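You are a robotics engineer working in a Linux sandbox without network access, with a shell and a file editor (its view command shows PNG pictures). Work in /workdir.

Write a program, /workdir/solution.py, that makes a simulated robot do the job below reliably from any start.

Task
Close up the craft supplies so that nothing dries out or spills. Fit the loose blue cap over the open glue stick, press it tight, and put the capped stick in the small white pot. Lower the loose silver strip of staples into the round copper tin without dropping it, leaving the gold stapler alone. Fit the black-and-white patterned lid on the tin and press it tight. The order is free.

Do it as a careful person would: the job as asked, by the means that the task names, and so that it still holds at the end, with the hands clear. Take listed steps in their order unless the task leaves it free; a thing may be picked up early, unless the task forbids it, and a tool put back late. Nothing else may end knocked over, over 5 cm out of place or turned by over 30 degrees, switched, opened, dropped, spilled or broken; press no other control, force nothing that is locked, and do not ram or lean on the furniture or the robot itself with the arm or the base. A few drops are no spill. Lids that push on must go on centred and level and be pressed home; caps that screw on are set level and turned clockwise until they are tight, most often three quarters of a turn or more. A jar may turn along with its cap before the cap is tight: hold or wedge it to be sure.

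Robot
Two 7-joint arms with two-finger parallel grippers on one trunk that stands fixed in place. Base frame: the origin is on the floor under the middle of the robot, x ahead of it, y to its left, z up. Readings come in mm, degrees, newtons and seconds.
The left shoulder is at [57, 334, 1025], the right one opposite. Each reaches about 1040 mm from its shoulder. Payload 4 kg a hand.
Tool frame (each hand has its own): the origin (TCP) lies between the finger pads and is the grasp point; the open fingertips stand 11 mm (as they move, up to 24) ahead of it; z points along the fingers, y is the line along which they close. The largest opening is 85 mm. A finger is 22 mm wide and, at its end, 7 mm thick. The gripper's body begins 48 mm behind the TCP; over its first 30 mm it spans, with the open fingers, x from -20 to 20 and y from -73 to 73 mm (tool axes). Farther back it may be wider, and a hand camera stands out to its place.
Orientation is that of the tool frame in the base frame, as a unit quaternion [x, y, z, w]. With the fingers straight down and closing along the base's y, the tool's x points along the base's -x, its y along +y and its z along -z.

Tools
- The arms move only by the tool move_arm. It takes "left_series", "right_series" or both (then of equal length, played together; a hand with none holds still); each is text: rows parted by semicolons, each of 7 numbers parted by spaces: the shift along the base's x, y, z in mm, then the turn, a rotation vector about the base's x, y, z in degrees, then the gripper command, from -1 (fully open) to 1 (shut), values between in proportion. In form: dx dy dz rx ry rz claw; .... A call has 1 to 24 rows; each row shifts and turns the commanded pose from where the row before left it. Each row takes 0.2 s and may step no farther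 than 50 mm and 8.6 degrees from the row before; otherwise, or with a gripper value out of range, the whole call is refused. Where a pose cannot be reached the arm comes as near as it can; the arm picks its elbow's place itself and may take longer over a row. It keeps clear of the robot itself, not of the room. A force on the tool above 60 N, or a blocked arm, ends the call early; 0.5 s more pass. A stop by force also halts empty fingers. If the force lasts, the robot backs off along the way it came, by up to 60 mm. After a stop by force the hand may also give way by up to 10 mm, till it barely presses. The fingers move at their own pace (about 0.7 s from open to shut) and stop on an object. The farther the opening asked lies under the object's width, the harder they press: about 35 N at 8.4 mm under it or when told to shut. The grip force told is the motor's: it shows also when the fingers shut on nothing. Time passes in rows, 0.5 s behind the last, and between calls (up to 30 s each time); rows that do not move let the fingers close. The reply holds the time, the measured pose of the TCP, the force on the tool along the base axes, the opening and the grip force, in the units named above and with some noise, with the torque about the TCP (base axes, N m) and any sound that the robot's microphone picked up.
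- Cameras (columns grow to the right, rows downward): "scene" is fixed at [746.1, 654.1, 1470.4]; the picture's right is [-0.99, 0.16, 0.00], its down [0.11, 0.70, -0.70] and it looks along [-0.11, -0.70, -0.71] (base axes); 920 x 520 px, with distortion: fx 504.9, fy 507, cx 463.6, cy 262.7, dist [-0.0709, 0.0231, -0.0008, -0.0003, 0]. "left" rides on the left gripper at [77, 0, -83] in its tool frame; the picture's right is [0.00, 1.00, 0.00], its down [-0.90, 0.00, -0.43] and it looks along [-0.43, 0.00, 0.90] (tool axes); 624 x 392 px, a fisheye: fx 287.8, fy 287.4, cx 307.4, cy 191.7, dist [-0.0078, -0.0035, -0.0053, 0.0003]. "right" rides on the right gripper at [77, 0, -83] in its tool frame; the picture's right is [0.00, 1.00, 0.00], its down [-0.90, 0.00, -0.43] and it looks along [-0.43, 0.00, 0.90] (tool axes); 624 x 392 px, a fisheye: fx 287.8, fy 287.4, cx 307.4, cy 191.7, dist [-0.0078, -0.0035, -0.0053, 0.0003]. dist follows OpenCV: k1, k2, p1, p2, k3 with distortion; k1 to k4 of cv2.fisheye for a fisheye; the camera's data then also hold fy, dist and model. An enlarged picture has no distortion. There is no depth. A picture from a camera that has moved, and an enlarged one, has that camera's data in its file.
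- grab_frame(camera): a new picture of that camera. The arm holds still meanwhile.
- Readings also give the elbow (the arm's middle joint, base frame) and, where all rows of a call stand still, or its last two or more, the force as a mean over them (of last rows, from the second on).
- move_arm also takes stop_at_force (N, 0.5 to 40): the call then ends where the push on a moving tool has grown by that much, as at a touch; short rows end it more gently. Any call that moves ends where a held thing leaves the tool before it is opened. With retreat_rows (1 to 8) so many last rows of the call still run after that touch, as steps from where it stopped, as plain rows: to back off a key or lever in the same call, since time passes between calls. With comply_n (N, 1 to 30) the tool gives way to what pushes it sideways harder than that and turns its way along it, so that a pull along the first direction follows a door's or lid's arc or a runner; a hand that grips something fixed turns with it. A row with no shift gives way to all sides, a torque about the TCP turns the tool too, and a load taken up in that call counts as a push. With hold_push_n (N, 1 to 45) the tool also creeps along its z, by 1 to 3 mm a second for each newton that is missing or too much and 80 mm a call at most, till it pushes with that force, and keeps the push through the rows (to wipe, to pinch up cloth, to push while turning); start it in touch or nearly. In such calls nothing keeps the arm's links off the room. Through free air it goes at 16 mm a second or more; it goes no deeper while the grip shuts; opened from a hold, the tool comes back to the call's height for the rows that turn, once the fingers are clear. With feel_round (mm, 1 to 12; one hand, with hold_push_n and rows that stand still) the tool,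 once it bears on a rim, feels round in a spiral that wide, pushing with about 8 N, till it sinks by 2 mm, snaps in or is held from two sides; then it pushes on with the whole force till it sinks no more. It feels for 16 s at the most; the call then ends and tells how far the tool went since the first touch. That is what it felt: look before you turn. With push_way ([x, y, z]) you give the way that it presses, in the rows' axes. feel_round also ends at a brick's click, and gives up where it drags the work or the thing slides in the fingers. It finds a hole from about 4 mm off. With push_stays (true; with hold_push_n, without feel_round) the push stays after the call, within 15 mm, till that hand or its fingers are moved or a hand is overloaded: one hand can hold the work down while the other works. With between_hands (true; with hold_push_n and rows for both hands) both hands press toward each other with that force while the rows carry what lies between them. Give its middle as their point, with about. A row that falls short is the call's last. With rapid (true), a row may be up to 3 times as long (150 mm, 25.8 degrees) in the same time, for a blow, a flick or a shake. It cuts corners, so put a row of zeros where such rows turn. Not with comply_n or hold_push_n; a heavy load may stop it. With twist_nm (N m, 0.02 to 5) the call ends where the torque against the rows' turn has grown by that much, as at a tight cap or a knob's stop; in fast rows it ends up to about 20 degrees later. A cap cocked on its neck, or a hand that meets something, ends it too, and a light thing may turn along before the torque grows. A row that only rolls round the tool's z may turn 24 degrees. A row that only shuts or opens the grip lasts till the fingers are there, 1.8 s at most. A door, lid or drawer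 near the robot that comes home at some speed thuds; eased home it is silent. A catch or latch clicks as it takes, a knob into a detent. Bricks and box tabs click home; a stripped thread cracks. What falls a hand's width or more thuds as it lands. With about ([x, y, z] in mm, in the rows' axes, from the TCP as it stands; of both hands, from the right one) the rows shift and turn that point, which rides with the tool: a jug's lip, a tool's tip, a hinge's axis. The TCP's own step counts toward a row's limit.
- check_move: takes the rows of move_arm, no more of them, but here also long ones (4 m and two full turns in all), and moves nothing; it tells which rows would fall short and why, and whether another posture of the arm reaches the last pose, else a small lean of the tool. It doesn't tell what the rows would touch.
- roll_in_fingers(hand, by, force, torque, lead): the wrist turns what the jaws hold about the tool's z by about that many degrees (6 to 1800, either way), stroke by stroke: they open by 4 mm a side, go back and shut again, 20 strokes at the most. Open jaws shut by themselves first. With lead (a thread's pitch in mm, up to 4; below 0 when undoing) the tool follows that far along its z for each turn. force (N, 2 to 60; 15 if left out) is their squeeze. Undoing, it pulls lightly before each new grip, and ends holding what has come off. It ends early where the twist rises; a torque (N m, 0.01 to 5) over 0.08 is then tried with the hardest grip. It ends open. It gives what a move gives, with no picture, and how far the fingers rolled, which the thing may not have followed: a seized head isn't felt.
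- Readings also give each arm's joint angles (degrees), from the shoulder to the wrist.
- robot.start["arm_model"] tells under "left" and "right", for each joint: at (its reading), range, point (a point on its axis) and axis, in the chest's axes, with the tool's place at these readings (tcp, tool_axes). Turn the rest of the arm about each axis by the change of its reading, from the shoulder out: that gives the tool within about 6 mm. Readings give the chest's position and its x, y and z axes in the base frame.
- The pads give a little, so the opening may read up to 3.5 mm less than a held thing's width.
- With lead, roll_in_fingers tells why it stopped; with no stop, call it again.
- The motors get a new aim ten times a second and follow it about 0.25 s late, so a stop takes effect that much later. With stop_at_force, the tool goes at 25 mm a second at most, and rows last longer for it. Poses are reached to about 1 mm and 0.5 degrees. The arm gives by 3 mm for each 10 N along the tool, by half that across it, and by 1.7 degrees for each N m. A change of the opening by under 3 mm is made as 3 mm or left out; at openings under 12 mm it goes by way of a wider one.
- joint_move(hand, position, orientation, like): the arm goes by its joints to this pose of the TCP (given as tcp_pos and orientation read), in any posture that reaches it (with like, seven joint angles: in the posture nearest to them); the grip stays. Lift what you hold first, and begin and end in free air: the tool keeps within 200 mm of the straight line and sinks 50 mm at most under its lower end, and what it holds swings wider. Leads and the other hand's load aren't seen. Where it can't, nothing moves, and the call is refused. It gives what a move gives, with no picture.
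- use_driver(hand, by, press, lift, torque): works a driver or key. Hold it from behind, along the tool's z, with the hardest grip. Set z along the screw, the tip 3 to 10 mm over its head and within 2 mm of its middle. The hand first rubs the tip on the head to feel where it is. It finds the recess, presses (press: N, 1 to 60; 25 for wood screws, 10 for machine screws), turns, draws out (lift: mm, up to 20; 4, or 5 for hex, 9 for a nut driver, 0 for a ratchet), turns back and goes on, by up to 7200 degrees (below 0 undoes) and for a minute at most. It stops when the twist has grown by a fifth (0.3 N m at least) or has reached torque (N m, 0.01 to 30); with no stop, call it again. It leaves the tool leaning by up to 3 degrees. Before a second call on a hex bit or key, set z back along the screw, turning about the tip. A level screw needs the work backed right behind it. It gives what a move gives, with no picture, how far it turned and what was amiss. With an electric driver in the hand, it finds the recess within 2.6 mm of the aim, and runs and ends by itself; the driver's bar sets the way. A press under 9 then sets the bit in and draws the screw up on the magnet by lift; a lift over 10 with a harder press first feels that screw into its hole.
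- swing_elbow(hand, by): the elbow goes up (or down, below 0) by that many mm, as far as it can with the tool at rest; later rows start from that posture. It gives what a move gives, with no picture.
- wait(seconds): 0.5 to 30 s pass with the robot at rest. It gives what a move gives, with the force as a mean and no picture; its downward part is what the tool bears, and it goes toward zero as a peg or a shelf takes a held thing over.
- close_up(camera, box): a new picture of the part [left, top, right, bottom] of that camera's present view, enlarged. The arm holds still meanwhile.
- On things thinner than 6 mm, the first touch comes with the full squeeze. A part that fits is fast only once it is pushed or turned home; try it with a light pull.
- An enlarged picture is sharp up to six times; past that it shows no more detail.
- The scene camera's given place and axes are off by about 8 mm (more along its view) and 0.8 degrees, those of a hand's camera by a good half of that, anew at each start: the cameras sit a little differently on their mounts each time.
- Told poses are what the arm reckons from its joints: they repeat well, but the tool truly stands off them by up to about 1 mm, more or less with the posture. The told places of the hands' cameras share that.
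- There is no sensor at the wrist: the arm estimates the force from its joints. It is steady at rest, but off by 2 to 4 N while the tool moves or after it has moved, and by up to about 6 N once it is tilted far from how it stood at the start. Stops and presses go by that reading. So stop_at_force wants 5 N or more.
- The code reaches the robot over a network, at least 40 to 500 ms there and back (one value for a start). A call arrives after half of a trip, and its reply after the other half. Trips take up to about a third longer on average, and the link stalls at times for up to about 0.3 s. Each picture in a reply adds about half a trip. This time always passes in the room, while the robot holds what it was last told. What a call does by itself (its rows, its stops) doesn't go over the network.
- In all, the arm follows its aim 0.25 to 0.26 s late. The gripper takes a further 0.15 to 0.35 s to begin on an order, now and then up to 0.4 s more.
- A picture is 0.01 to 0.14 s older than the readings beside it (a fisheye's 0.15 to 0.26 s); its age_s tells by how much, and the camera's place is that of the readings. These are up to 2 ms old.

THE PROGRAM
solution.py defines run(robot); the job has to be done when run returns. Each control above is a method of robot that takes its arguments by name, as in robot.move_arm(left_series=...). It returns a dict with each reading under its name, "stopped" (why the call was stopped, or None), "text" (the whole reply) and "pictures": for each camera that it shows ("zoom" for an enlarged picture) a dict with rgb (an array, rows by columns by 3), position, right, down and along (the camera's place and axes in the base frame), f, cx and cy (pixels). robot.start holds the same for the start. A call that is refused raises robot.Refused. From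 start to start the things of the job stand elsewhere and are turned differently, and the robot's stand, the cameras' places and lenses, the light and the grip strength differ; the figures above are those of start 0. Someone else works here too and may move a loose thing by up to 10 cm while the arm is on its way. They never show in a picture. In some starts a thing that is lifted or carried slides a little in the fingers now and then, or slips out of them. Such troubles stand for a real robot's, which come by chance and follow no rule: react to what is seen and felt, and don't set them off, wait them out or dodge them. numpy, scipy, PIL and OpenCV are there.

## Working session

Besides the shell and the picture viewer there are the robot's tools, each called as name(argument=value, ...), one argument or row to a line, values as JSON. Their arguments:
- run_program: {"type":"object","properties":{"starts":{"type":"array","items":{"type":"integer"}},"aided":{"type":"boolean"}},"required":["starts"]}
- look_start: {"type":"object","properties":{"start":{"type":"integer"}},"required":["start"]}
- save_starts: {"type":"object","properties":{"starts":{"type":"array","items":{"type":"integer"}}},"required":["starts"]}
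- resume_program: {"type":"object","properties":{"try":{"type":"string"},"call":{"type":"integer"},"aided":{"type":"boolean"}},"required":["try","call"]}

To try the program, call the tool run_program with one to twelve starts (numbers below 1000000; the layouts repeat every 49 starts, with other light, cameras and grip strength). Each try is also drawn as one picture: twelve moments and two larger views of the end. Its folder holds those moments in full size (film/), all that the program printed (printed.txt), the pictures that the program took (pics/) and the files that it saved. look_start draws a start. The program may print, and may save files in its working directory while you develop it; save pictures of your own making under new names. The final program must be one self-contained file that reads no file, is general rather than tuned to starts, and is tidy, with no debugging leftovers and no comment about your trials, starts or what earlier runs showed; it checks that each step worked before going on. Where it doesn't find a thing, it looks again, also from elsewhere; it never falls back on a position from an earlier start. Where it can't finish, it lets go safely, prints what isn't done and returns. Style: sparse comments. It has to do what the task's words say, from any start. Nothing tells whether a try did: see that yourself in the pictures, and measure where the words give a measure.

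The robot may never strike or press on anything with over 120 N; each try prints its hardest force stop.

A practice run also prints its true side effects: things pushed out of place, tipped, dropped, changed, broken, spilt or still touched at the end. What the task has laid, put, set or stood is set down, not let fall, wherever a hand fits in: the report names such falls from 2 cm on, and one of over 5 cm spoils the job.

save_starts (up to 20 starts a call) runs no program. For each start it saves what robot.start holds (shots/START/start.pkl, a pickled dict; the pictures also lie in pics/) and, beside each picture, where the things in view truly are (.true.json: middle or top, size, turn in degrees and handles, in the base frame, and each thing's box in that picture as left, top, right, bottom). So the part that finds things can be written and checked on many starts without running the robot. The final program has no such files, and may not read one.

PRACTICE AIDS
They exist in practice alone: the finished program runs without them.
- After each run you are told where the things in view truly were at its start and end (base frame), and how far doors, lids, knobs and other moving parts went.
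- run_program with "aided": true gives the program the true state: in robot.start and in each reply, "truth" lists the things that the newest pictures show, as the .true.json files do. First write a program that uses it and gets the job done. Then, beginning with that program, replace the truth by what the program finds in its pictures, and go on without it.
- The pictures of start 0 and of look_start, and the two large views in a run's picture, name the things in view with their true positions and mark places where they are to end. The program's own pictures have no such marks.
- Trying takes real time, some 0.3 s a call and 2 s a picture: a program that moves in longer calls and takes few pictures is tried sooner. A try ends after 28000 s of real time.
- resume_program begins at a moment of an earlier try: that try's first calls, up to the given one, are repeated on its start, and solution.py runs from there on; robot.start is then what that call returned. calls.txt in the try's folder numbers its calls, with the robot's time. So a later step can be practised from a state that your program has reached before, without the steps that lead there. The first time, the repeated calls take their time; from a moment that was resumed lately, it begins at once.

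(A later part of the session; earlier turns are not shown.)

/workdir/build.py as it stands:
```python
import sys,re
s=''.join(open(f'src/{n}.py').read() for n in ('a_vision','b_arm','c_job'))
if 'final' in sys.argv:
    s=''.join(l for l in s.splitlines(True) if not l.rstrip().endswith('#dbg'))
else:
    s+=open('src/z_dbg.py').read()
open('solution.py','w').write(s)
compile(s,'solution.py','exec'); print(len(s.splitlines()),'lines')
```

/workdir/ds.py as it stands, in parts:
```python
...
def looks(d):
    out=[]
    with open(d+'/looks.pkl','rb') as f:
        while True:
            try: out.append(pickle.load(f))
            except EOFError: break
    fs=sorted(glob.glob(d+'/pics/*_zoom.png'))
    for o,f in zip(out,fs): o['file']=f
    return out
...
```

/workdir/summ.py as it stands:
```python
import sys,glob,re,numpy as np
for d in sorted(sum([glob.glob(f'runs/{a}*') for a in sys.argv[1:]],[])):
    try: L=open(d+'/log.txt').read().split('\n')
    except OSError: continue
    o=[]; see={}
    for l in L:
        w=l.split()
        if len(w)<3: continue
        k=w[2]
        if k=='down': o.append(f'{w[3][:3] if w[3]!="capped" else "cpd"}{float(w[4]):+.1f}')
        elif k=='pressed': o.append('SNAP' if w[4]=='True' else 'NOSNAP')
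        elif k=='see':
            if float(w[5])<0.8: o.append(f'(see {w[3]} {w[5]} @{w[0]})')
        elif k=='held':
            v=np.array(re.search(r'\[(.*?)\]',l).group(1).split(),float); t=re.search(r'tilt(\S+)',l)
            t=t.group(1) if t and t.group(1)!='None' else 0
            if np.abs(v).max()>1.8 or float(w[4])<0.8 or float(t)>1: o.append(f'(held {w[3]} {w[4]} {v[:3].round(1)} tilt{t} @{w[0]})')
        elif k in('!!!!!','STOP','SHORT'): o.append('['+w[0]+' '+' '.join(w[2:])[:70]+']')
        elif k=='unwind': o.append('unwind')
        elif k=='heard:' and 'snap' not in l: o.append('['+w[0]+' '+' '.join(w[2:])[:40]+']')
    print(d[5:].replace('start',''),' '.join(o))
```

resume_program(
  try="035_start12076",
  call=247,
)

```text
start 12076: the program ran to its end; ended at 324 s after 10 calls; force stops 0; side effects: none; picture: runs/036_start12076/film.png
truly, at the start (base frame, mm): glue stick middle [584.0, -42.0, 790.0], turned 24.0 degrees; white cup top [611.0, 112.0, 754.0], turned -41.0 degrees; staple strip middle [754.0, 94.0, 753.0], turned 149.0 degrees; copper tin top [683.0, 496.0, 751.0], turned -48.0 degrees; round copper tin middle [683.0, 496.0, 758.0], turned -48.0 degrees; small white pot middle [611.0, 112.0, 785.0], turned -41.0 degrees; patterned tin lid middle [610.0, 308.0, 754.0], turned -90.0 degrees
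truly, at the end (base frame, mm): glue stick middle [611.0, 113.0, 794.0], turned 38.0 degrees; white cup top [611.0, 112.0, 754.0], turned -41.0 degrees; copper tin top [687.0, 495.0, 751.0], turned -49.0 degrees; round copper tin middle [687.0, 495.0, 758.0], turned -49.0 degrees; patterned tin lid middle [687.0, 495.0, 765.0], turned -73.0 degrees; black journal pen middle [847.0, 494.0, 755.0], turned -88.0 degrees; pen cap middle [849.0, 440.0, 756.0], turned -88.0 degrees; meadow sticker photo middle [916.0, 523.0, 751.0], turned -90.0 degrees; beach sticker photo middle [916.0, 607.0, 751.0], turned -90.0 degrees; sticker liner board middle [980.0, 565.0, 751.0], turned -90.0 degrees; floral washi strip middle [992.0, 520.0, 751.0], turned -89.0 degrees; vintage washi strip middle [992.0, 610.0, 751.0], turned -88.0 degrees; star washi strip middle [1028.0, 520.0, 751.0], turned -91.0 degrees; wide lime tape roll middle [1031.0, 391.0, 766.0], turned 67.0 degrees; navy washi strip middle [1028.0, 610.0, 751.0], turned -90.0 degrees; cream journalling card middle [990.0, 715.0, 750.0], turned -86.0 degrees
truly, parts that move: bead page marker turns from -100 (shut) to 100 (open) degrees: 0.4 at the start, 0.4 to 0.4 on the way, 0.4 at the end; bead page marker turns from -100 (shut) to 100 (open) degrees: 0.4 at the start, 0.4 to 0.4 on the way, 0.4 at the end; bead page marker turns from -100 (shut) to 100 (open) degrees: 0.4 at the start, 0.4 to 0.4 on the way, 0.4 at the end; squared page turns from 0 (shut) to 180 (open) degrees: 180 at the start, 180 to 180 on the way, 180 at the end; journal front cover turns from 0 (shut) to 180 (open) degrees: 180 at the start, 180 to 180 on the way, 180 at the end
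4 318s   press [ 0.4   0.1  -0.3   0.01 -0.11 -0.  ] 1.70 0.00 False
5 319s   press [ 0.4   0.1  -0.5   0.25 -0.19  0.03] 4.20 0.00 False
6 320s   press [ 0.9  0.3 -0.7  0.   0.   0. ] 7.30 0.00 False
7 321s   press [ 0.8   0.3  -1.1   0.04 -0.34 -0.01] 8.90 0.00 False
8 321s   press [ 1.    0.5  -1.3  -0.31 -0.27 -0.07] 13.50 0.00 False
9 322s    heard: snap
9 322s   press [ 0.4   0.1  -4.4   0.13 -0.1   0.02] 12.70 0.00 True
```

```bash
cd /workdir && python3 build.py
```

```text
1286 lines
```

run_program(
  starts=[12076],
)

```text
start 12076: the program ran to its end; ended at 324 s after 264 calls; force stops 0; side effects: none; picture: runs/037_start12076/film.png
truly, at the start (base frame, mm): glue stick middle [584.0, -42.0, 790.0], turned 24.0 degrees; white cup top [611.0, 112.0, 754.0], turned -41.0 degrees; staple strip middle [754.0, 94.0, 753.0], turned 149.0 degrees; copper tin top [683.0, 496.0, 751.0], turned -48.0 degrees; round copper tin middle [683.0, 496.0, 758.0], turned -48.0 degrees; small white pot middle [611.0, 112.0, 785.0], turned -41.0 degrees; patterned tin lid middle [610.0, 308.0, 754.0], turned -90.0 degrees
truly, at the end (base frame, mm): glue stick middle [611.0, 112.0, 794.0], turned 34.0 degrees; white cup top [611.0, 112.0, 754.0], turned -41.0 degrees; staple strip middle [677.0, 501.0, 757.0], turned -159.0 degrees; copper tin top [680.0, 499.0, 751.0], turned -49.0 degrees; round copper tin middle [680.0, 499.0, 758.0], turned -49.0 degrees; patterned tin lid middle [680.0, 499.0, 765.0], turned -72.0 degrees; glue cap middle [611.0, 112.0, 833.0], turned -63.0 degrees; small white pot middle [611.0, 112.0, 785.0], turned -41.0 degrees
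truly, parts that move: bead page marker turns from -100 (shut) to 100 (open) degrees: 0.4 at the start, 0.4 to 0.4 on the way, 0.4 at the end; bead page marker turns from -100 (shut) to 100 (open) degrees: 0.4 at the start, 0.4 to 0.4 on the way, 0.4 at the end; squared page turns from 0 (shut) to 180 (open) degrees: 180 at the start, 180 to 180 on the way, 180 at the end; journal front cover turns from 0 (shut) to 180 (open) degrees: 180 at the start, 180 to 180 on the way, 180 at the end
Done: cap the glue stick and put it in the pot.
Done: put the staples in the tin and close it.
```

```bash
cd /workdir && python3 summ.py 037; sed -n '/tighten closed/,$p' runs/037_start12076/log.txt | cut -c1-200; grep -n 'STOP' runs/037_start12076/log.txt; paste <(cut -d' ' -f1,2,4 runs/035_start12076/calls.txt) <(cut -d' ' -f1,2,4 runs/037_start12076/calls.txt) | awk 'NR%20==0 || NR>240' | tr '\n\t' ';|'
```

```text
037_12076 unwind unwind unwind cap-0.6 SNAP cpd+0.2 sta-0.2 lid+2.9 (see closed 0.74 @247) SNAP
244 301s ===== tighten closed
247 304s see closed left 0.74 [682.81 499.85 753.13]
252 310s touch closed 3.07 1.30 <[685. 501. 797.] az15 t20>
253 310s   press [ 0.4  0.2 -0.2  0.   0.   0. ] 4.10 0.00 False
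254 311s   press [ 0.3   0.2  -0.4   0.14 -0.23  0.03] 6.70 0.00 False
255 312s   press [ 0.5   0.2  -0.5   0.28 -0.44  0.04] 8.80 0.00 False
256 313s   press [ 0.6   0.3  -2.9  -0.18  0.09 -0.37] 1.90 0.00 False
257 314s    heard: snap
257 314s   press [-0.2  -0.1  -4.9  -0.09 -0.37  0.1 ] 10.60 0.00 True
258 315s pressed closed True [ 0.06  0.18 28.27]
20 40.0 close_up|20 38.6 close_up;40 70.4 joint_move|40 68.9 joint_move;60 95.8 wait|60 91.1 wait;80 131.5 check_move|80 125.6 check_move;100 152.3 wait|100 145.6 check_move;120 173.5 move_arm|120 167.9 move_arm;140 197.4 move_arm|140 186.4 move_arm;160 225.6 move_arm|160 211.0 move_arm;180 244.3 close_up|180 234.7 move_arm;200 269.7 move_arm|200 257.7 move_arm;220 286.7 close_up|220 275.2 check_move;240 309.2 move_arm|240 296.5 move_arm;241 310.3 move_arm|241 297.8 move_arm;242 311.3 wait|242 298.9 move_arm;243 311.4 close_up|243 300.1 move_arm;244 313.1 move_arm|244 301.3 move_arm;245 314.2 move_arm|245 302.5 move_arm;246 315.2 move_arm|246 303.5 wait;247 316.4 move_arm|247 303.6 close_up;248 317.1 move_arm|248 305.4 move_arm;249 317.9 move_arm|249 306.3 move_arm;250 318.7 move_arm|250 307.3 move_arm;251 319.4 move_arm|251 308.5 move_arm;252 320.2 move_arm|252 309.7 move_arm;253 321.1 move_arm|253 310.5 move_arm;254 321.9 move_arm|254 311.3 move_arm;255 322.6 move_arm|255 312.0 move_arm;256 323.4 move_arm|256 312.8 move_arm;257 324.1 move_arm|257 313.6 move_arm;258 324.9 move_arm|258 315.3 move_arm;259 325.7 move_arm|259 316.1 move_arm;260 326.7 move_arm|260 317.9 move_arm;261 328.3 move_arm|261 318.6 move_arm;262 329.1 move_arm|262 320.6 move_arm;263 330.8 move_arm|263 321.4 move_arm;264 331.6 move_arm|264 323.6 move_arm;265 333.7 move_arm|;266 334.5 move_arm|;267 336.6 move_arm|;
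```

```bash
cd /workdir && python3 build.py final && cmp solution.py tmp/final_035.py && echo same && cat > ends.py <<'E'
import sys,glob,cv2,numpy as np
tiles=[]
for d in sorted(glob.glob(f'runs/{sys.argv[1]}_*'),key=lambda d:int(d.split('start')[1])):
    z=sorted(glob.glob(d+'/pics/*_zoom.png'))
    # strip-in-tin view: last picture with a large copper area; pot view: last with blue in the middle
    tin=pot=None
    for f in z[::-1]:
        im=cv2.imread(f); h,w=im.shape[:2]; c=im[h//3:2*h//3,w//3:2*w//3].astype(float)+10
        if abs(h-w)>20: continue
        cop=((c[...,2]/c[...,0])>1.5).mean(); blue=((c[...,0]/c[...,2])>1.5).mean()
        if tin is None and cop>0.3: tin=im
        if pot is None and blue>0.1: pot=im; break
    last=cv2.imread(sorted(glob.glob(d+'/film/*.png'))[-1])
    t=[cv2.resize(x if x is not None else np.zeros((9,9,3),np.uint8),(150,150)) for x in (pot,tin)]
    t.append(cv2.resize(last[110:380,170:560],(217,150),interpolation=cv2.INTER_AREA))
    t=np.hstack(t); cv2.putText(t,d.split('start')[1],(3,14),0,0.5,(0,255,255),1); tiles.append(t)
while len(tiles)%3: tiles.append(0*tiles[0])
cv2.imwrite('tmp/ends.png',np.vstack([np.hstack(tiles[i:i+3]) for i in range(0,len(tiles),3)]))
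E
python3 ends.py 035
```

```text
1178 lines
same
```

View /workdir/tmp/ends.png

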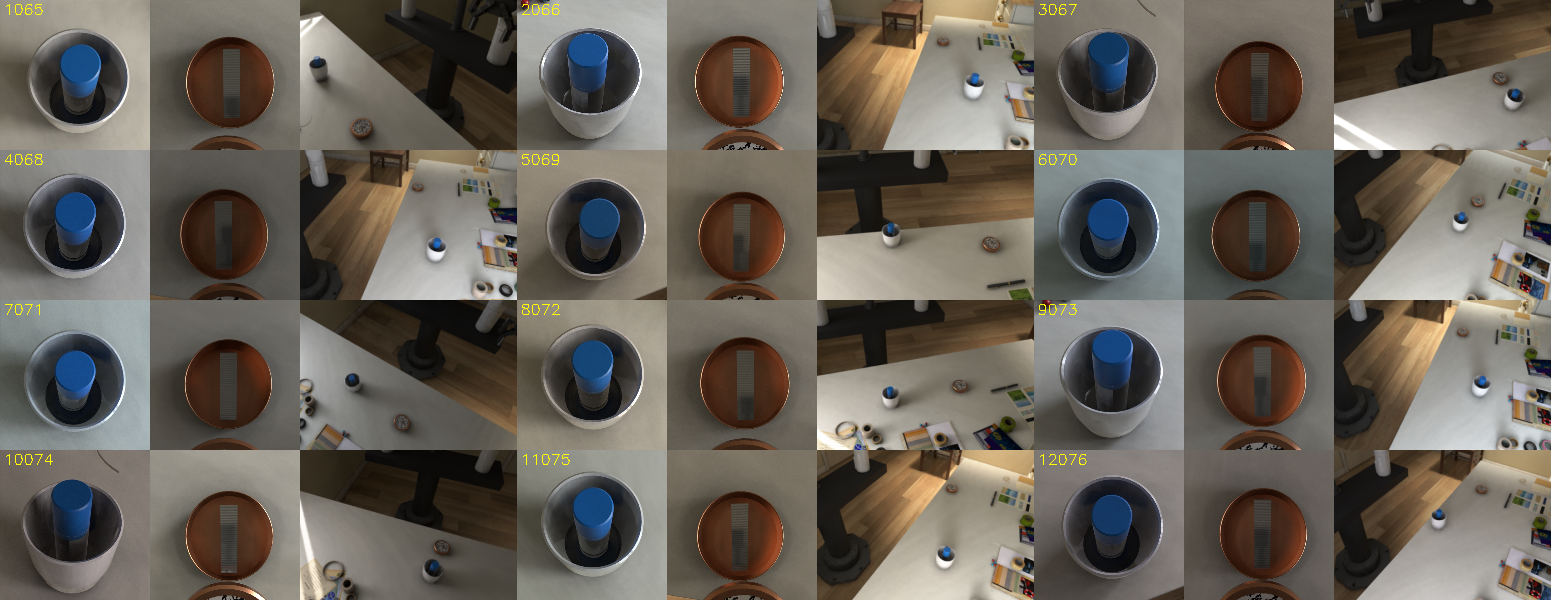

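```bash
cd /workdir && python3 -c "
import random
random.seed(5)
rest=[r for r in range(49) if r not in (36,8,29,1,22,43,15)]
random.shuffle(rest)
n=[49*random.randrange(300,20000)+r for r in rest]
for i in range(0,42,12): print(n[i:i+12])"
```

```text
[334046, 880512, 343520, 306353, 330846, 630018, 494454, 49317, 594663, 680900, 281179, 248663]
[438280, 119277, 547561, 498529, 955822, 20132, 971627, 557238, 120703, 512351, 585256, 506154]
[786618, 521743, 311366, 787346, 773454, 297511, 106224, 426033, 51410, 588943, 663807, 43726]
[896293, 687178, 602690, 618994, 943563, 29299]
```

run_program(
  starts=[334046,880512,343520,306353,330846,630018,494454,49317,594663,680900,281179,248663],
)

```text
start 334046: the program ran to its end; ended at 374 s after 262 calls; force stops 0; side effects: none; picture: runs/038_start334046/film.png
truly, at the start (base frame, mm): glue stick middle [770.0, 94.0, 790.0], turned 137.0 degrees; white cup top [644.0, -48.0, 754.0], turned -81.0 degrees; staple strip middle [674.0, 222.0, 753.0], turned 162.0 degrees; copper tin top [634.0, 343.0, 751.0], turned 153.0 degrees; round copper tin middle [634.0, 343.0, 758.0], turned 153.0 degrees; small white pot middle [644.0, -48.0, 785.0], turned -81.0 degrees; patterned tin lid middle [660.0, 159.0, 754.0], turned -90.0 degrees
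truly, at the end (base frame, mm): glue stick middle [644.0, -48.0, 794.0], turned 124.0 degrees; white cup top [644.0, -48.0, 754.0], turned -81.0 degrees; staple strip middle [637.0, 341.0, 757.0], turned -180.0 degrees; copper tin top [637.0, 342.0, 751.0], turned 152.0 degrees; round copper tin middle [637.0, 342.0, 758.0], turned 152.0 degrees; patterned tin lid middle [637.0, 342.0, 765.0], turned -73.0 degrees
truly, parts that move: squared page turns from 0 (shut) to 180 (open) degrees: 180 at the start, 180 to 180 on the way, 180 at the end; journal front cover turns from 0 (shut) to 180 (open) degrees: 180 at the start, 180 to 180 on the way, 180 at the end; checked page turns from 0 (shut) to 180 (open) degrees: -0 at the start, -0 to -0 on the way, -0 at the end; tea-stained page turns from 0 (shut) to 180 (open) degrees: -0 at the start, -0 to -0 on the way, -0 at the end; bead page marker turns from -100 (shut) to 100 (open) degrees: 0.4 at the start, 0.4 to 0.4 on the way, 0.4 at the end; bead page marker turns from -100 (shut) to 100 (open) degrees: 0.4 at the start, 0.4 to 0.4 on the way, 0.4 at the end
Done: cap the glue stick and put it in the pot.
Done: put the staples in the tin and close it.

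start 880512: the program ran to its end; ended at 399 s after 268 calls; force stops 0; side effects: none; picture: runs/038_start880512/film.png
truly, at the start (base frame, mm): glue stick middle [635.0, 124.0, 790.0], turned 86.0 degrees; white cup top [841.0, 103.0, 754.0], turned 35.0 degrees; staple strip middle [748.0, -23.0, 753.0], turned 141.0 degrees; copper tin top [842.0, 208.0, 751.0], turned -7.0 degrees; round copper tin middle [842.0, 208.0, 758.0], turned -7.0 degrees; glue cap middle [780.0, -240.0, 764.0], turned -90.0 degrees; patterned tin lid middle [660.0, 202.0, 754.0], turned -90.0 degrees
truly, at the end (base frame, mm): glue stick middle [841.0, 102.0, 794.0], turned 90.0 degrees; white cup top [841.0, 103.0, 754.0], turned 35.0 degrees; copper tin top [844.0, 206.0, 751.0], turned -7.0 degrees; round copper tin middle [844.0, 206.0, 758.0], turned -7.0 degrees
truly, parts that move: bead page marker turns from -100 (shut) to 100 (open) degrees: 0.4 at the start, 0.4 to 0.4 on the way, 0.4 at the end; bead page marker turns from -100 (shut) to 100 (open) degrees: 0.4 at the start, 0.4 to 0.4 on the way, 0.4 at the end; squared page turns from 0 (shut) to 180 (open) degrees: 180 at the start, 180 to 180 on the way, 180 at the end; journal front cover turns from 0 (shut) to 180 (open) degrees: 180 at the start, 180 to 180 on the way, 180 at the end; checked page turns from 0 (shut) to 180 (open) degrees: -0 at the start, -0 to -0 on the way, -0 at the end
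Done: cap the glue stick and put it in the pot.
Done: put the staples in the tin and close it.

start 343520: the program ran to its end; ended at 354 s after 265 calls; force stops 0; side effects: none; picture: runs/038_start343520/film.png
truly, at the start (base frame, mm): glue stick middle [820.0, -19.0, 790.0], turned -134.0 degrees; staple strip middle [786.0, 93.0, 753.0], turned -161.0 degrees; copper tin top [776.0, 158.0, 751.0], turned -100.0 degrees; round copper tin middle [776.0, 158.0, 758.0], turned -100.0 degrees; small white pot middle [657.0, 41.0, 785.0], turned -62.0 degrees; patterned tin lid middle [660.0, 277.0, 754.0], turned -90.0 degrees
truly, at the end (base frame, mm): glue stick middle [657.0, 40.0, 794.0], turned -122.0 degrees; white cup top [657.0, 41.0, 754.0], turned -62.0 degrees; staple strip middle [774.0, 157.0, 757.0], turned 165.0 degrees; copper tin top [775.0, 158.0, 751.0], turned -101.0 degrees; round copper tin middle [775.0, 158.0, 758.0], turned -101.0 degrees
truly, parts that move: bead page marker turns from -100 (shut) to 100 (open) degrees: 0.4 at the start, 0.4 to 0.4 on the way, 0.4 at the end; bead page marker turns from -100 (shut) to 100 (open) degrees: 0.4 at the start, 0.4 to 0.4 on the way, 0.4 at the end; checked page turns from 0 (shut) to 180 (open) degrees: -0 at the start, -0 to -0 on the way, -0 at the end; tea-stained page turns from 0 (shut) to 180 (open) degrees: -0 at the start, -0 to -0 on the way, -0 at the end; blue page turns from 0 (shut) to 180 (open) degrees: -0 at the start, -0 to -0 on the way, -0 at the end; squared page turns from 0 (shut) to 180 (open) degrees: 180 at the start, 180 to 180 on the way, 180 at the end; journal front cover turns from 0 (shut) to 180 (open) degrees: 180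 at the start, 180 to 180 on the way, 180 at the end
Done: cap the glue stick and put it in the pot.
Done: put the staples in the tin and close it.

start 306353: the program ran to its end; ended at 361 s after 260 calls; force stops 0; side effects: none; picture: runs/038_start306353/film.png
truly, at the start (base frame, mm): glue stick middle [652.0, 12.0, 790.0], turned -71.0 degrees; white cup top [846.0, 11.0, 754.0], turned 176.0 degrees; staple strip middle [819.0, -127.0, 753.0], turned 122.0 degrees; copper tin top [720.0, 202.0, 751.0], turned -7.0 degrees; round copper tin middle [720.0, 202.0, 758.0], turned -7.0 degrees; patterned tin lid middle [745.0, 90.0, 754.0], turned -90.0 degrees
truly, at the end (base frame, mm): glue stick middle [844.0, 10.0, 794.0], turned -65.0 degrees; white cup top [846.0, 11.0, 754.0], turned 176.0 degrees; staple strip middle [721.0, 201.0, 757.0], turned 171.0 degrees; copper tin top [721.0, 202.0, 751.0], turned -6.0 degrees; round copper tin middle [721.0, 202.0, 758.0], turned -6.0 degrees; patterned tin lid middle [721.0, 202.0, 765.0], turned -81.0 degrees
truly, parts that move: squared page turns from 0 (shut) to 180 (open) degrees: 180 at the start, 180 to 180 on the way, 180 at the end; journal front cover turns from 0 (shut) to 180 (open) degrees: 180 at the start, 180 to 180 on the way, 180 at the end; checked page turns from 0 (shut) to 180 (open) degrees: -0 at the start, -0 to -0 on the way, -0 at the end; bead page marker turns from -100 (shut) to 100 (open) degrees: 0.4 at the start, 0.4 to 0.4 on the way, 0.4 at the end; bead page marker turns from -100 (shut) to 100 (open) degrees: 0.4 at the start, 0.4 to 0.4 on the way, 0.4 at the end; tea-stained page turns from 0 (shut) to 180 (open) degrees: -0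 at the start, -0 to -0 on the way, -0 at the end; blue page turns from 0 (shut) to 180 (open) degrees: -0 at the start, -0 to -0 on the way, -0 at the end
Done: cap the glue stick and put it in the pot.
Done: put the staples in the tin and close it.

start 330846: the program ran to its end; ended at 368 s after 269 calls; force stops 0; side effects: none; picture: runs/038_start330846/film.png
truly, at the start (base frame, mm): glue stick middle [741.0, -281.0, 790.0], turned -23.0 degrees; white cup top [763.0, -46.0, 754.0], turned -117.0 degrees; staple strip middle [857.0, -160.0, 753.0], turned 21.0 degrees; copper tin top [772.0, 227.0, 751.0], turned 88.0 degrees; round copper tin middle [772.0, 227.0, 758.0], turned 88.0 degrees; glue cap middle [780.0, -190.0, 764.0], turned -90.0 degrees; small white pot middle [763.0, -46.0, 785.0], turned -117.0 degrees; patterned tin lid middle [660.0, 71.0, 754.0], turned -90.0 degrees
truly, at the end (base frame, mm): glue stick middle [762.0, -47.0, 794.0], turned -5.0 degrees; white cup top [763.0, -46.0, 754.0], turned -117.0 degrees; copper tin top [774.0, 225.0, 751.0], turned 88.0 degrees; round copper tin middle [774.0, 225.0, 758.0], turned 88.0 degrees
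truly, parts that move: bead page marker turns from -100 (shut) to 100 (open) degrees: 0.4 at the start, 0.4 to 0.4 on the way, 0.4 at the end; bead page marker turns from -100 (shut) to 100 (open) degrees: 0.4 at the start, 0.4 to 0.4 on the way, 0.4 at the end; squared page turns from 0 (shut) to 180 (open) degrees: 180 at the start, 180 to 180 on the way, 180 at the end; journal front cover turns from 0 (shut) to 180 (open) degrees: 180 at the start, 180 to 180 on the way, 180 at the end
Done: cap the glue stick and put it in the pot.
Done: put the staples in the tin and close it.

start 630018: the program ran to its end; ended at 434 s after 262 calls; force stops 0; side effects: none; picture: runs/038_start630018/film.png
truly, at the start (base frame, mm): glue stick middle [870.0, -69.0, 790.0], turned 39.0 degrees; white cup top [803.0, 63.0, 754.0], turned 152.0 degrees; staple strip middle [854.0, 316.0, 753.0], turned -167.0 degrees; copper tin top [875.0, 213.0, 751.0], turned 132.0 degrees; round copper tin middle [875.0, 213.0, 758.0], turned 132.0 degrees; patterned tin lid middle [710.0, 273.0, 754.0], turned -90.0 degrees
truly, at the end (base frame, mm): glue stick middle [802.0, 62.0, 794.0], turned 50.0 degrees; white cup top [803.0, 63.0, 754.0], turned 152.0 degrees; staple strip middle [876.0, 212.0, 757.0], turned 172.0 degrees; copper tin top [876.0, 212.0, 751.0], turned 131.0 degrees; round copper tin middle [876.0, 212.0, 758.0], turned 131.0 degrees
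truly, parts that move: bead page marker turns from -100 (shut) to 100 (open) degrees: 0.4 at the start, 0.4 to 0.4 on the way, 0.4 at the end; bead page marker turns from -100 (shut) to 100 (open) degrees: 0.4 at the start, 0.4 to 0.4 on the way, 0.4 at the end; squared page turns from 0 (shut) to 180 (open) degrees: 180 at the start, 180 to 180 on the way, 180 at the end; journal front cover turns from 0 (shut) to 180 (open) degrees: 180 at the start, 180 to 180 on the way, 180 at the end; bead page marker turns from -100 (shut) to 100 (open) degrees: 0.4 at the start, 0.4 to 0.4 on the way, 0.4 at the end
Done: cap the glue stick and put it in the pot.
Done: put the staples in the tin and close it.

start 494454: the program ran to its end; ended at 402 s after 270 calls; force stops 0; side effects: none; picture: runs/038_start494454/film.png
truly, at the start (base frame, mm): glue stick middle [793.0, -315.0, 790.0], turned -7.0 degrees; white cup top [688.0, -67.0, 754.0], turned -87.0 degrees; staple strip middle [787.0, -19.0, 753.0], turned 94.0 degrees; copper tin top [850.0, 251.0, 751.0], turned -84.0 degrees; round copper tin middle [850.0, 251.0, 758.0], turned -84.0 degrees
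truly, at the end (base frame, mm): glue stick middle [688.0, -69.0, 794.0], turned 15.0 degrees; white cup top [688.0, -67.0, 754.0], turned -87.0 degrees; staple strip middle [853.0, 250.0, 757.0], turned 173.0 degrees; copper tin top [853.0, 250.0, 751.0], turned -86.0 degrees; round copper tin middle [853.0, 250.0, 758.0], turned -86.0 degrees
truly, parts that move: bead page marker turns from -100 (shut) to 100 (open) degrees: 0.4 at the start, 0.4 to 0.4 on the way, 0.4 at the end; bead page marker turns from -100 (shut) to 100 (open) degrees: 0.4 at the start, 0.4 to 0.4 on the way, 0.4 at the end; squared page turns from 0 (shut) to 180 (open) degrees: 180 at the start, 180 to 180 on the way, 180 at the end; journal front cover turns from 0 (shut) to 180 (open) degrees: 180 at the start, 180 to 180 on the way, 180 at the end
Done: cap the glue stick and put it in the pot.
Done: put the staples in the tin and close it.

start 49317: the program ran to its end; ended at 422 s after 258 calls; force stops 0; side effects: none; picture: runs/038_start49317/film.png
truly, at the start (base frame, mm): glue stick middle [713.0, -358.0, 790.0], turned 26.0 degrees; white cup top [782.0, 133.0, 754.0], turned 101.0 degrees; staple strip middle [608.0, -175.0, 753.0], turned -2.0 degrees; copper tin top [746.0, 283.0, 751.0], turned 140.0 degrees; round copper tin middle [746.0, 283.0, 758.0], turned 140.0 degrees; patterned tin lid middle [682.0, 90.0, 754.0], turned -90.0 degrees
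truly, at the end (base frame, mm): glue stick middle [781.0, 131.0, 794.0], turned 61.0 degrees; white cup top [782.0, 133.0, 754.0], turned 101.0 degrees; staple strip middle [750.0, 282.0, 757.0], turned -5.0 degrees; copper tin top [750.0, 281.0, 751.0], turned 139.0 degrees; round copper tin middle [750.0, 281.0, 758.0], turned 139.0 degrees; patterned tin lid middle [750.0, 281.0, 765.0], turned -70.0 degrees
truly, parts that move: bead page marker turns from -100 (shut) to 100 (open) degrees: 0.4 at the start, 0.4 to 0.4 on the way, 0.4 at the end; bead page marker turns from -100 (shut) to 100 (open) degrees: 0.4 at the start, 0.4 to 0.4 on the way, 0.4 at the end; squared page turns from 0 (shut) to 180 (open) degrees: 180 at the start, 180 to 180 on the way, 180 at the end; journal front cover turns from 0 (shut) to 180 (open) degrees: 180 at the start, 180 to 180 on the way, 180 at the end; bead page marker turns from -100 (shut) to 100 (open) degrees: 0.4 at the start, 0.4 to 0.4 on the way, 0.4 at the end
Done: cap the glue stick and put it in the pot.
Done: put the staples in the tin and close it.

start 594663: the program ran to its end; ended at 390 s after 298 calls; force stops 0; side effects: none; picture: runs/038_start594663/film.png
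truly, at the start (base frame, mm): glue stick middle [719.0, -376.0, 790.0], turned 144.0 degrees; white cup top [894.0, -78.0, 754.0], turned -29.0 degrees; staple strip middle [901.0, -165.0, 753.0], turned 28.0 degrees; copper tin top [795.0, 216.0, 751.0], turned 27.0 degrees; round copper tin middle [795.0, 216.0, 758.0], turned 27.0 degrees
truly, at the end (base frame, mm): glue stick middle [893.0, -78.0, 794.0], turned 165.0 degrees; white cup top [894.0, -78.0, 754.0], turned -29.0 degrees; copper tin top [796.0, 215.0, 751.0], turned 27.0 degrees; round copper tin middle [796.0, 215.0, 758.0], turned 27.0 degrees
truly, parts that move: bead page marker turns from -100 (shut) to 100 (open) degrees: 0.4 at the start, 0.4 to 0.4 on the way, 0.4 at the end; bead page marker turns from -100 (shut) to 100 (open) degrees: 0.4 at the start, 0.4 to 0.4 on the way, 0.4 at the end; bead page marker turns from -100 (shut) to 100 (open) degrees: 0.4 at the start, 0.4 to 0.4 on the way, 0.4 at the end
Done: cap the glue stick and put it in the pot.
the strip is not where it was
Done: put the staples in the tin and close it.

start 680900: the program ran to its end; ended at 353 s after 266 calls; force stops 0; side effects: none; picture: runs/038_start680900/film.png
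truly, at the start (base frame, mm): glue stick middle [744.0, -346.0, 790.0], turned 141.0 degrees; white cup top [738.0, -27.0, 754.0], turned -130.0 degrees; staple strip middle [803.0, -118.0, 753.0], turned -107.0 degrees; copper tin top [628.0, -43.0, 751.0], turned 176.0 degrees; round copper tin middle [628.0, -43.0, 758.0], turned 176.0 degrees; patterned tin lid middle [660.0, 100.0, 754.0], turned -90.0 degrees; small white pot middle [738.0, -27.0, 785.0], turned -130.0 degrees; glue cap middle [780.0, -190.0, 764.0], turned -90.0 degrees
truly, at the end (base frame, mm): glue stick middle [737.0, -27.0, 794.0], turned 167.0 degrees; white cup top [738.0, -27.0, 754.0], turned -130.0 degrees; staple strip middle [630.0, -45.0, 757.0], turned -156.0 degrees; copper tin top [630.0, -45.0, 751.0], turned 174.0 degrees; round copper tin middle [630.0, -45.0, 758.0], turned 174.0 degrees
truly, parts that move: squared page turns from 0 (shut) to 180 (open) degrees: 180 at the start, 180 to 180 on the way, 180 at the end; journal front cover turns from 0 (shut) to 180 (open) degrees: 180 at the start, 180 to 180 on the way, 180 at the end; bead page marker turns from -100 (shut) to 100 (open) degrees: 0.4 at the start, 0.4 to 0.4 on the way, 0.4 at the end
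Done: cap the glue stick and put it in the pot.
Done: put the staples in the tin and close it.

start 281179: the program ran to its end; ended at 357 s after 264 calls; force stops 0; side effects: none; picture: runs/038_start281179/film.png
truly, at the start (base frame, mm): glue stick middle [646.0, -118.0, 790.0], turned 7.0 degrees; white cup top [707.0, 75.0, 754.0], turned 28.0 degrees; staple strip middle [831.0, -47.0, 753.0], turned 163.0 degrees; copper tin top [650.0, 369.0, 751.0], turned -30.0 degrees; round copper tin middle [650.0, 369.0, 758.0], turned -30.0 degrees; patterned tin lid middle [660.0, 175.0, 754.0], turned -90.0 degrees
truly, at the end (base frame, mm): glue stick middle [707.0, 75.0, 794.0], turned 19.0 degrees; white cup top [707.0, 75.0, 754.0], turned 28.0 degrees; copper tin top [651.0, 369.0, 751.0], turned -30.0 degrees; round copper tin middle [651.0, 369.0, 758.0], turned -30.0 degrees; patterned tin lid middle [651.0, 369.0, 765.0], turned -72.0 degrees
truly, parts that move: bead page marker turns from -100 (shut) to 100 (open) degrees: 0.4 at the start, 0.4 to 0.4 on the way, 0.4 at the end; bead page marker turns from -100 (shut) to 100 (open) degrees: 0.4 at the start, 0.4 to 0.4 on the way, 0.4 at the end; squared page turns from 0 (shut) to 180 (open) degrees: 180 at the start, 180 to 180 on the way, 180 at the end; journal front cover turns from 0 (shut) to 180 (open) degrees: 180 at the start, 180 to 180 on the way, 180 at the end; checked page turns from 0 (shut) to 180 (open) degrees: -0 at the start, -0 to -0 on the way, -0 at the end; bead page marker turns from -100 (shut) to 100 (open) degrees: 0.4 at the start, 0.4 to 0.4 on the way, 0.4 at the end
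Done: cap the glue stick and put it in the pot.
Done: put the staples in the tin and close it.

start 248663: the program ran to its end; ended at 388 s after 266 calls; force stops 0; side effects: none; picture: runs/038_start248663/film.png
truly, at the start (base frame, mm): glue stick middle [726.0, -12.0, 790.0], turned -156.0 degrees; white cup top [857.0, 56.0, 754.0], turned -5.0 degrees; staple strip middle [667.0, 3.0, 753.0], turned -8.0 degrees; copper tin top [835.0, 361.0, 751.0], turned -112.0 degrees; round copper tin middle [835.0, 361.0, 758.0], turned -112.0 degrees
truly, at the end (base frame, mm): glue stick middle [857.0, 55.0, 794.0], turned -148.0 degrees; white cup top [857.0, 56.0, 754.0], turned -5.0 degrees; staple strip middle [837.0, 360.0, 757.0], turned 2.0 degrees; copper tin top [836.0, 361.0, 751.0], turned -112.0 degrees; round copper tin middle [836.0, 361.0, 758.0], turned -112.0 degrees
truly, parts that move: bead page marker turns from -100 (shut) to 100 (open) degrees: 0.4 at the start, 0.4 to 0.4 on the way, 0.4 at the end; bead page marker turns from -100 (shut) to 100 (open) degrees: 0.4 at the start, 0.4 to 0.4 on the way, 0.4 at the end; squared page turns from 0 (shut) to 180 (open) degrees: 180 at the start, 180 to 180 on the way, 180 at the end; journal front cover turns from 0 (shut) to 180 (open) degrees: 180 at the start, 180 to 180 on the way, 180 at the end; checked page turns from 0 (shut) to 180 (open) degrees: -0 at the start, -0 to -0 on the way, -0 at the end
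Done: cap the glue stick and put it in the pot.
Done: put the staples in the tin and close it.
```

```bash
cd /workdir && python3 ends.py 038
```

```text
(no output)
```

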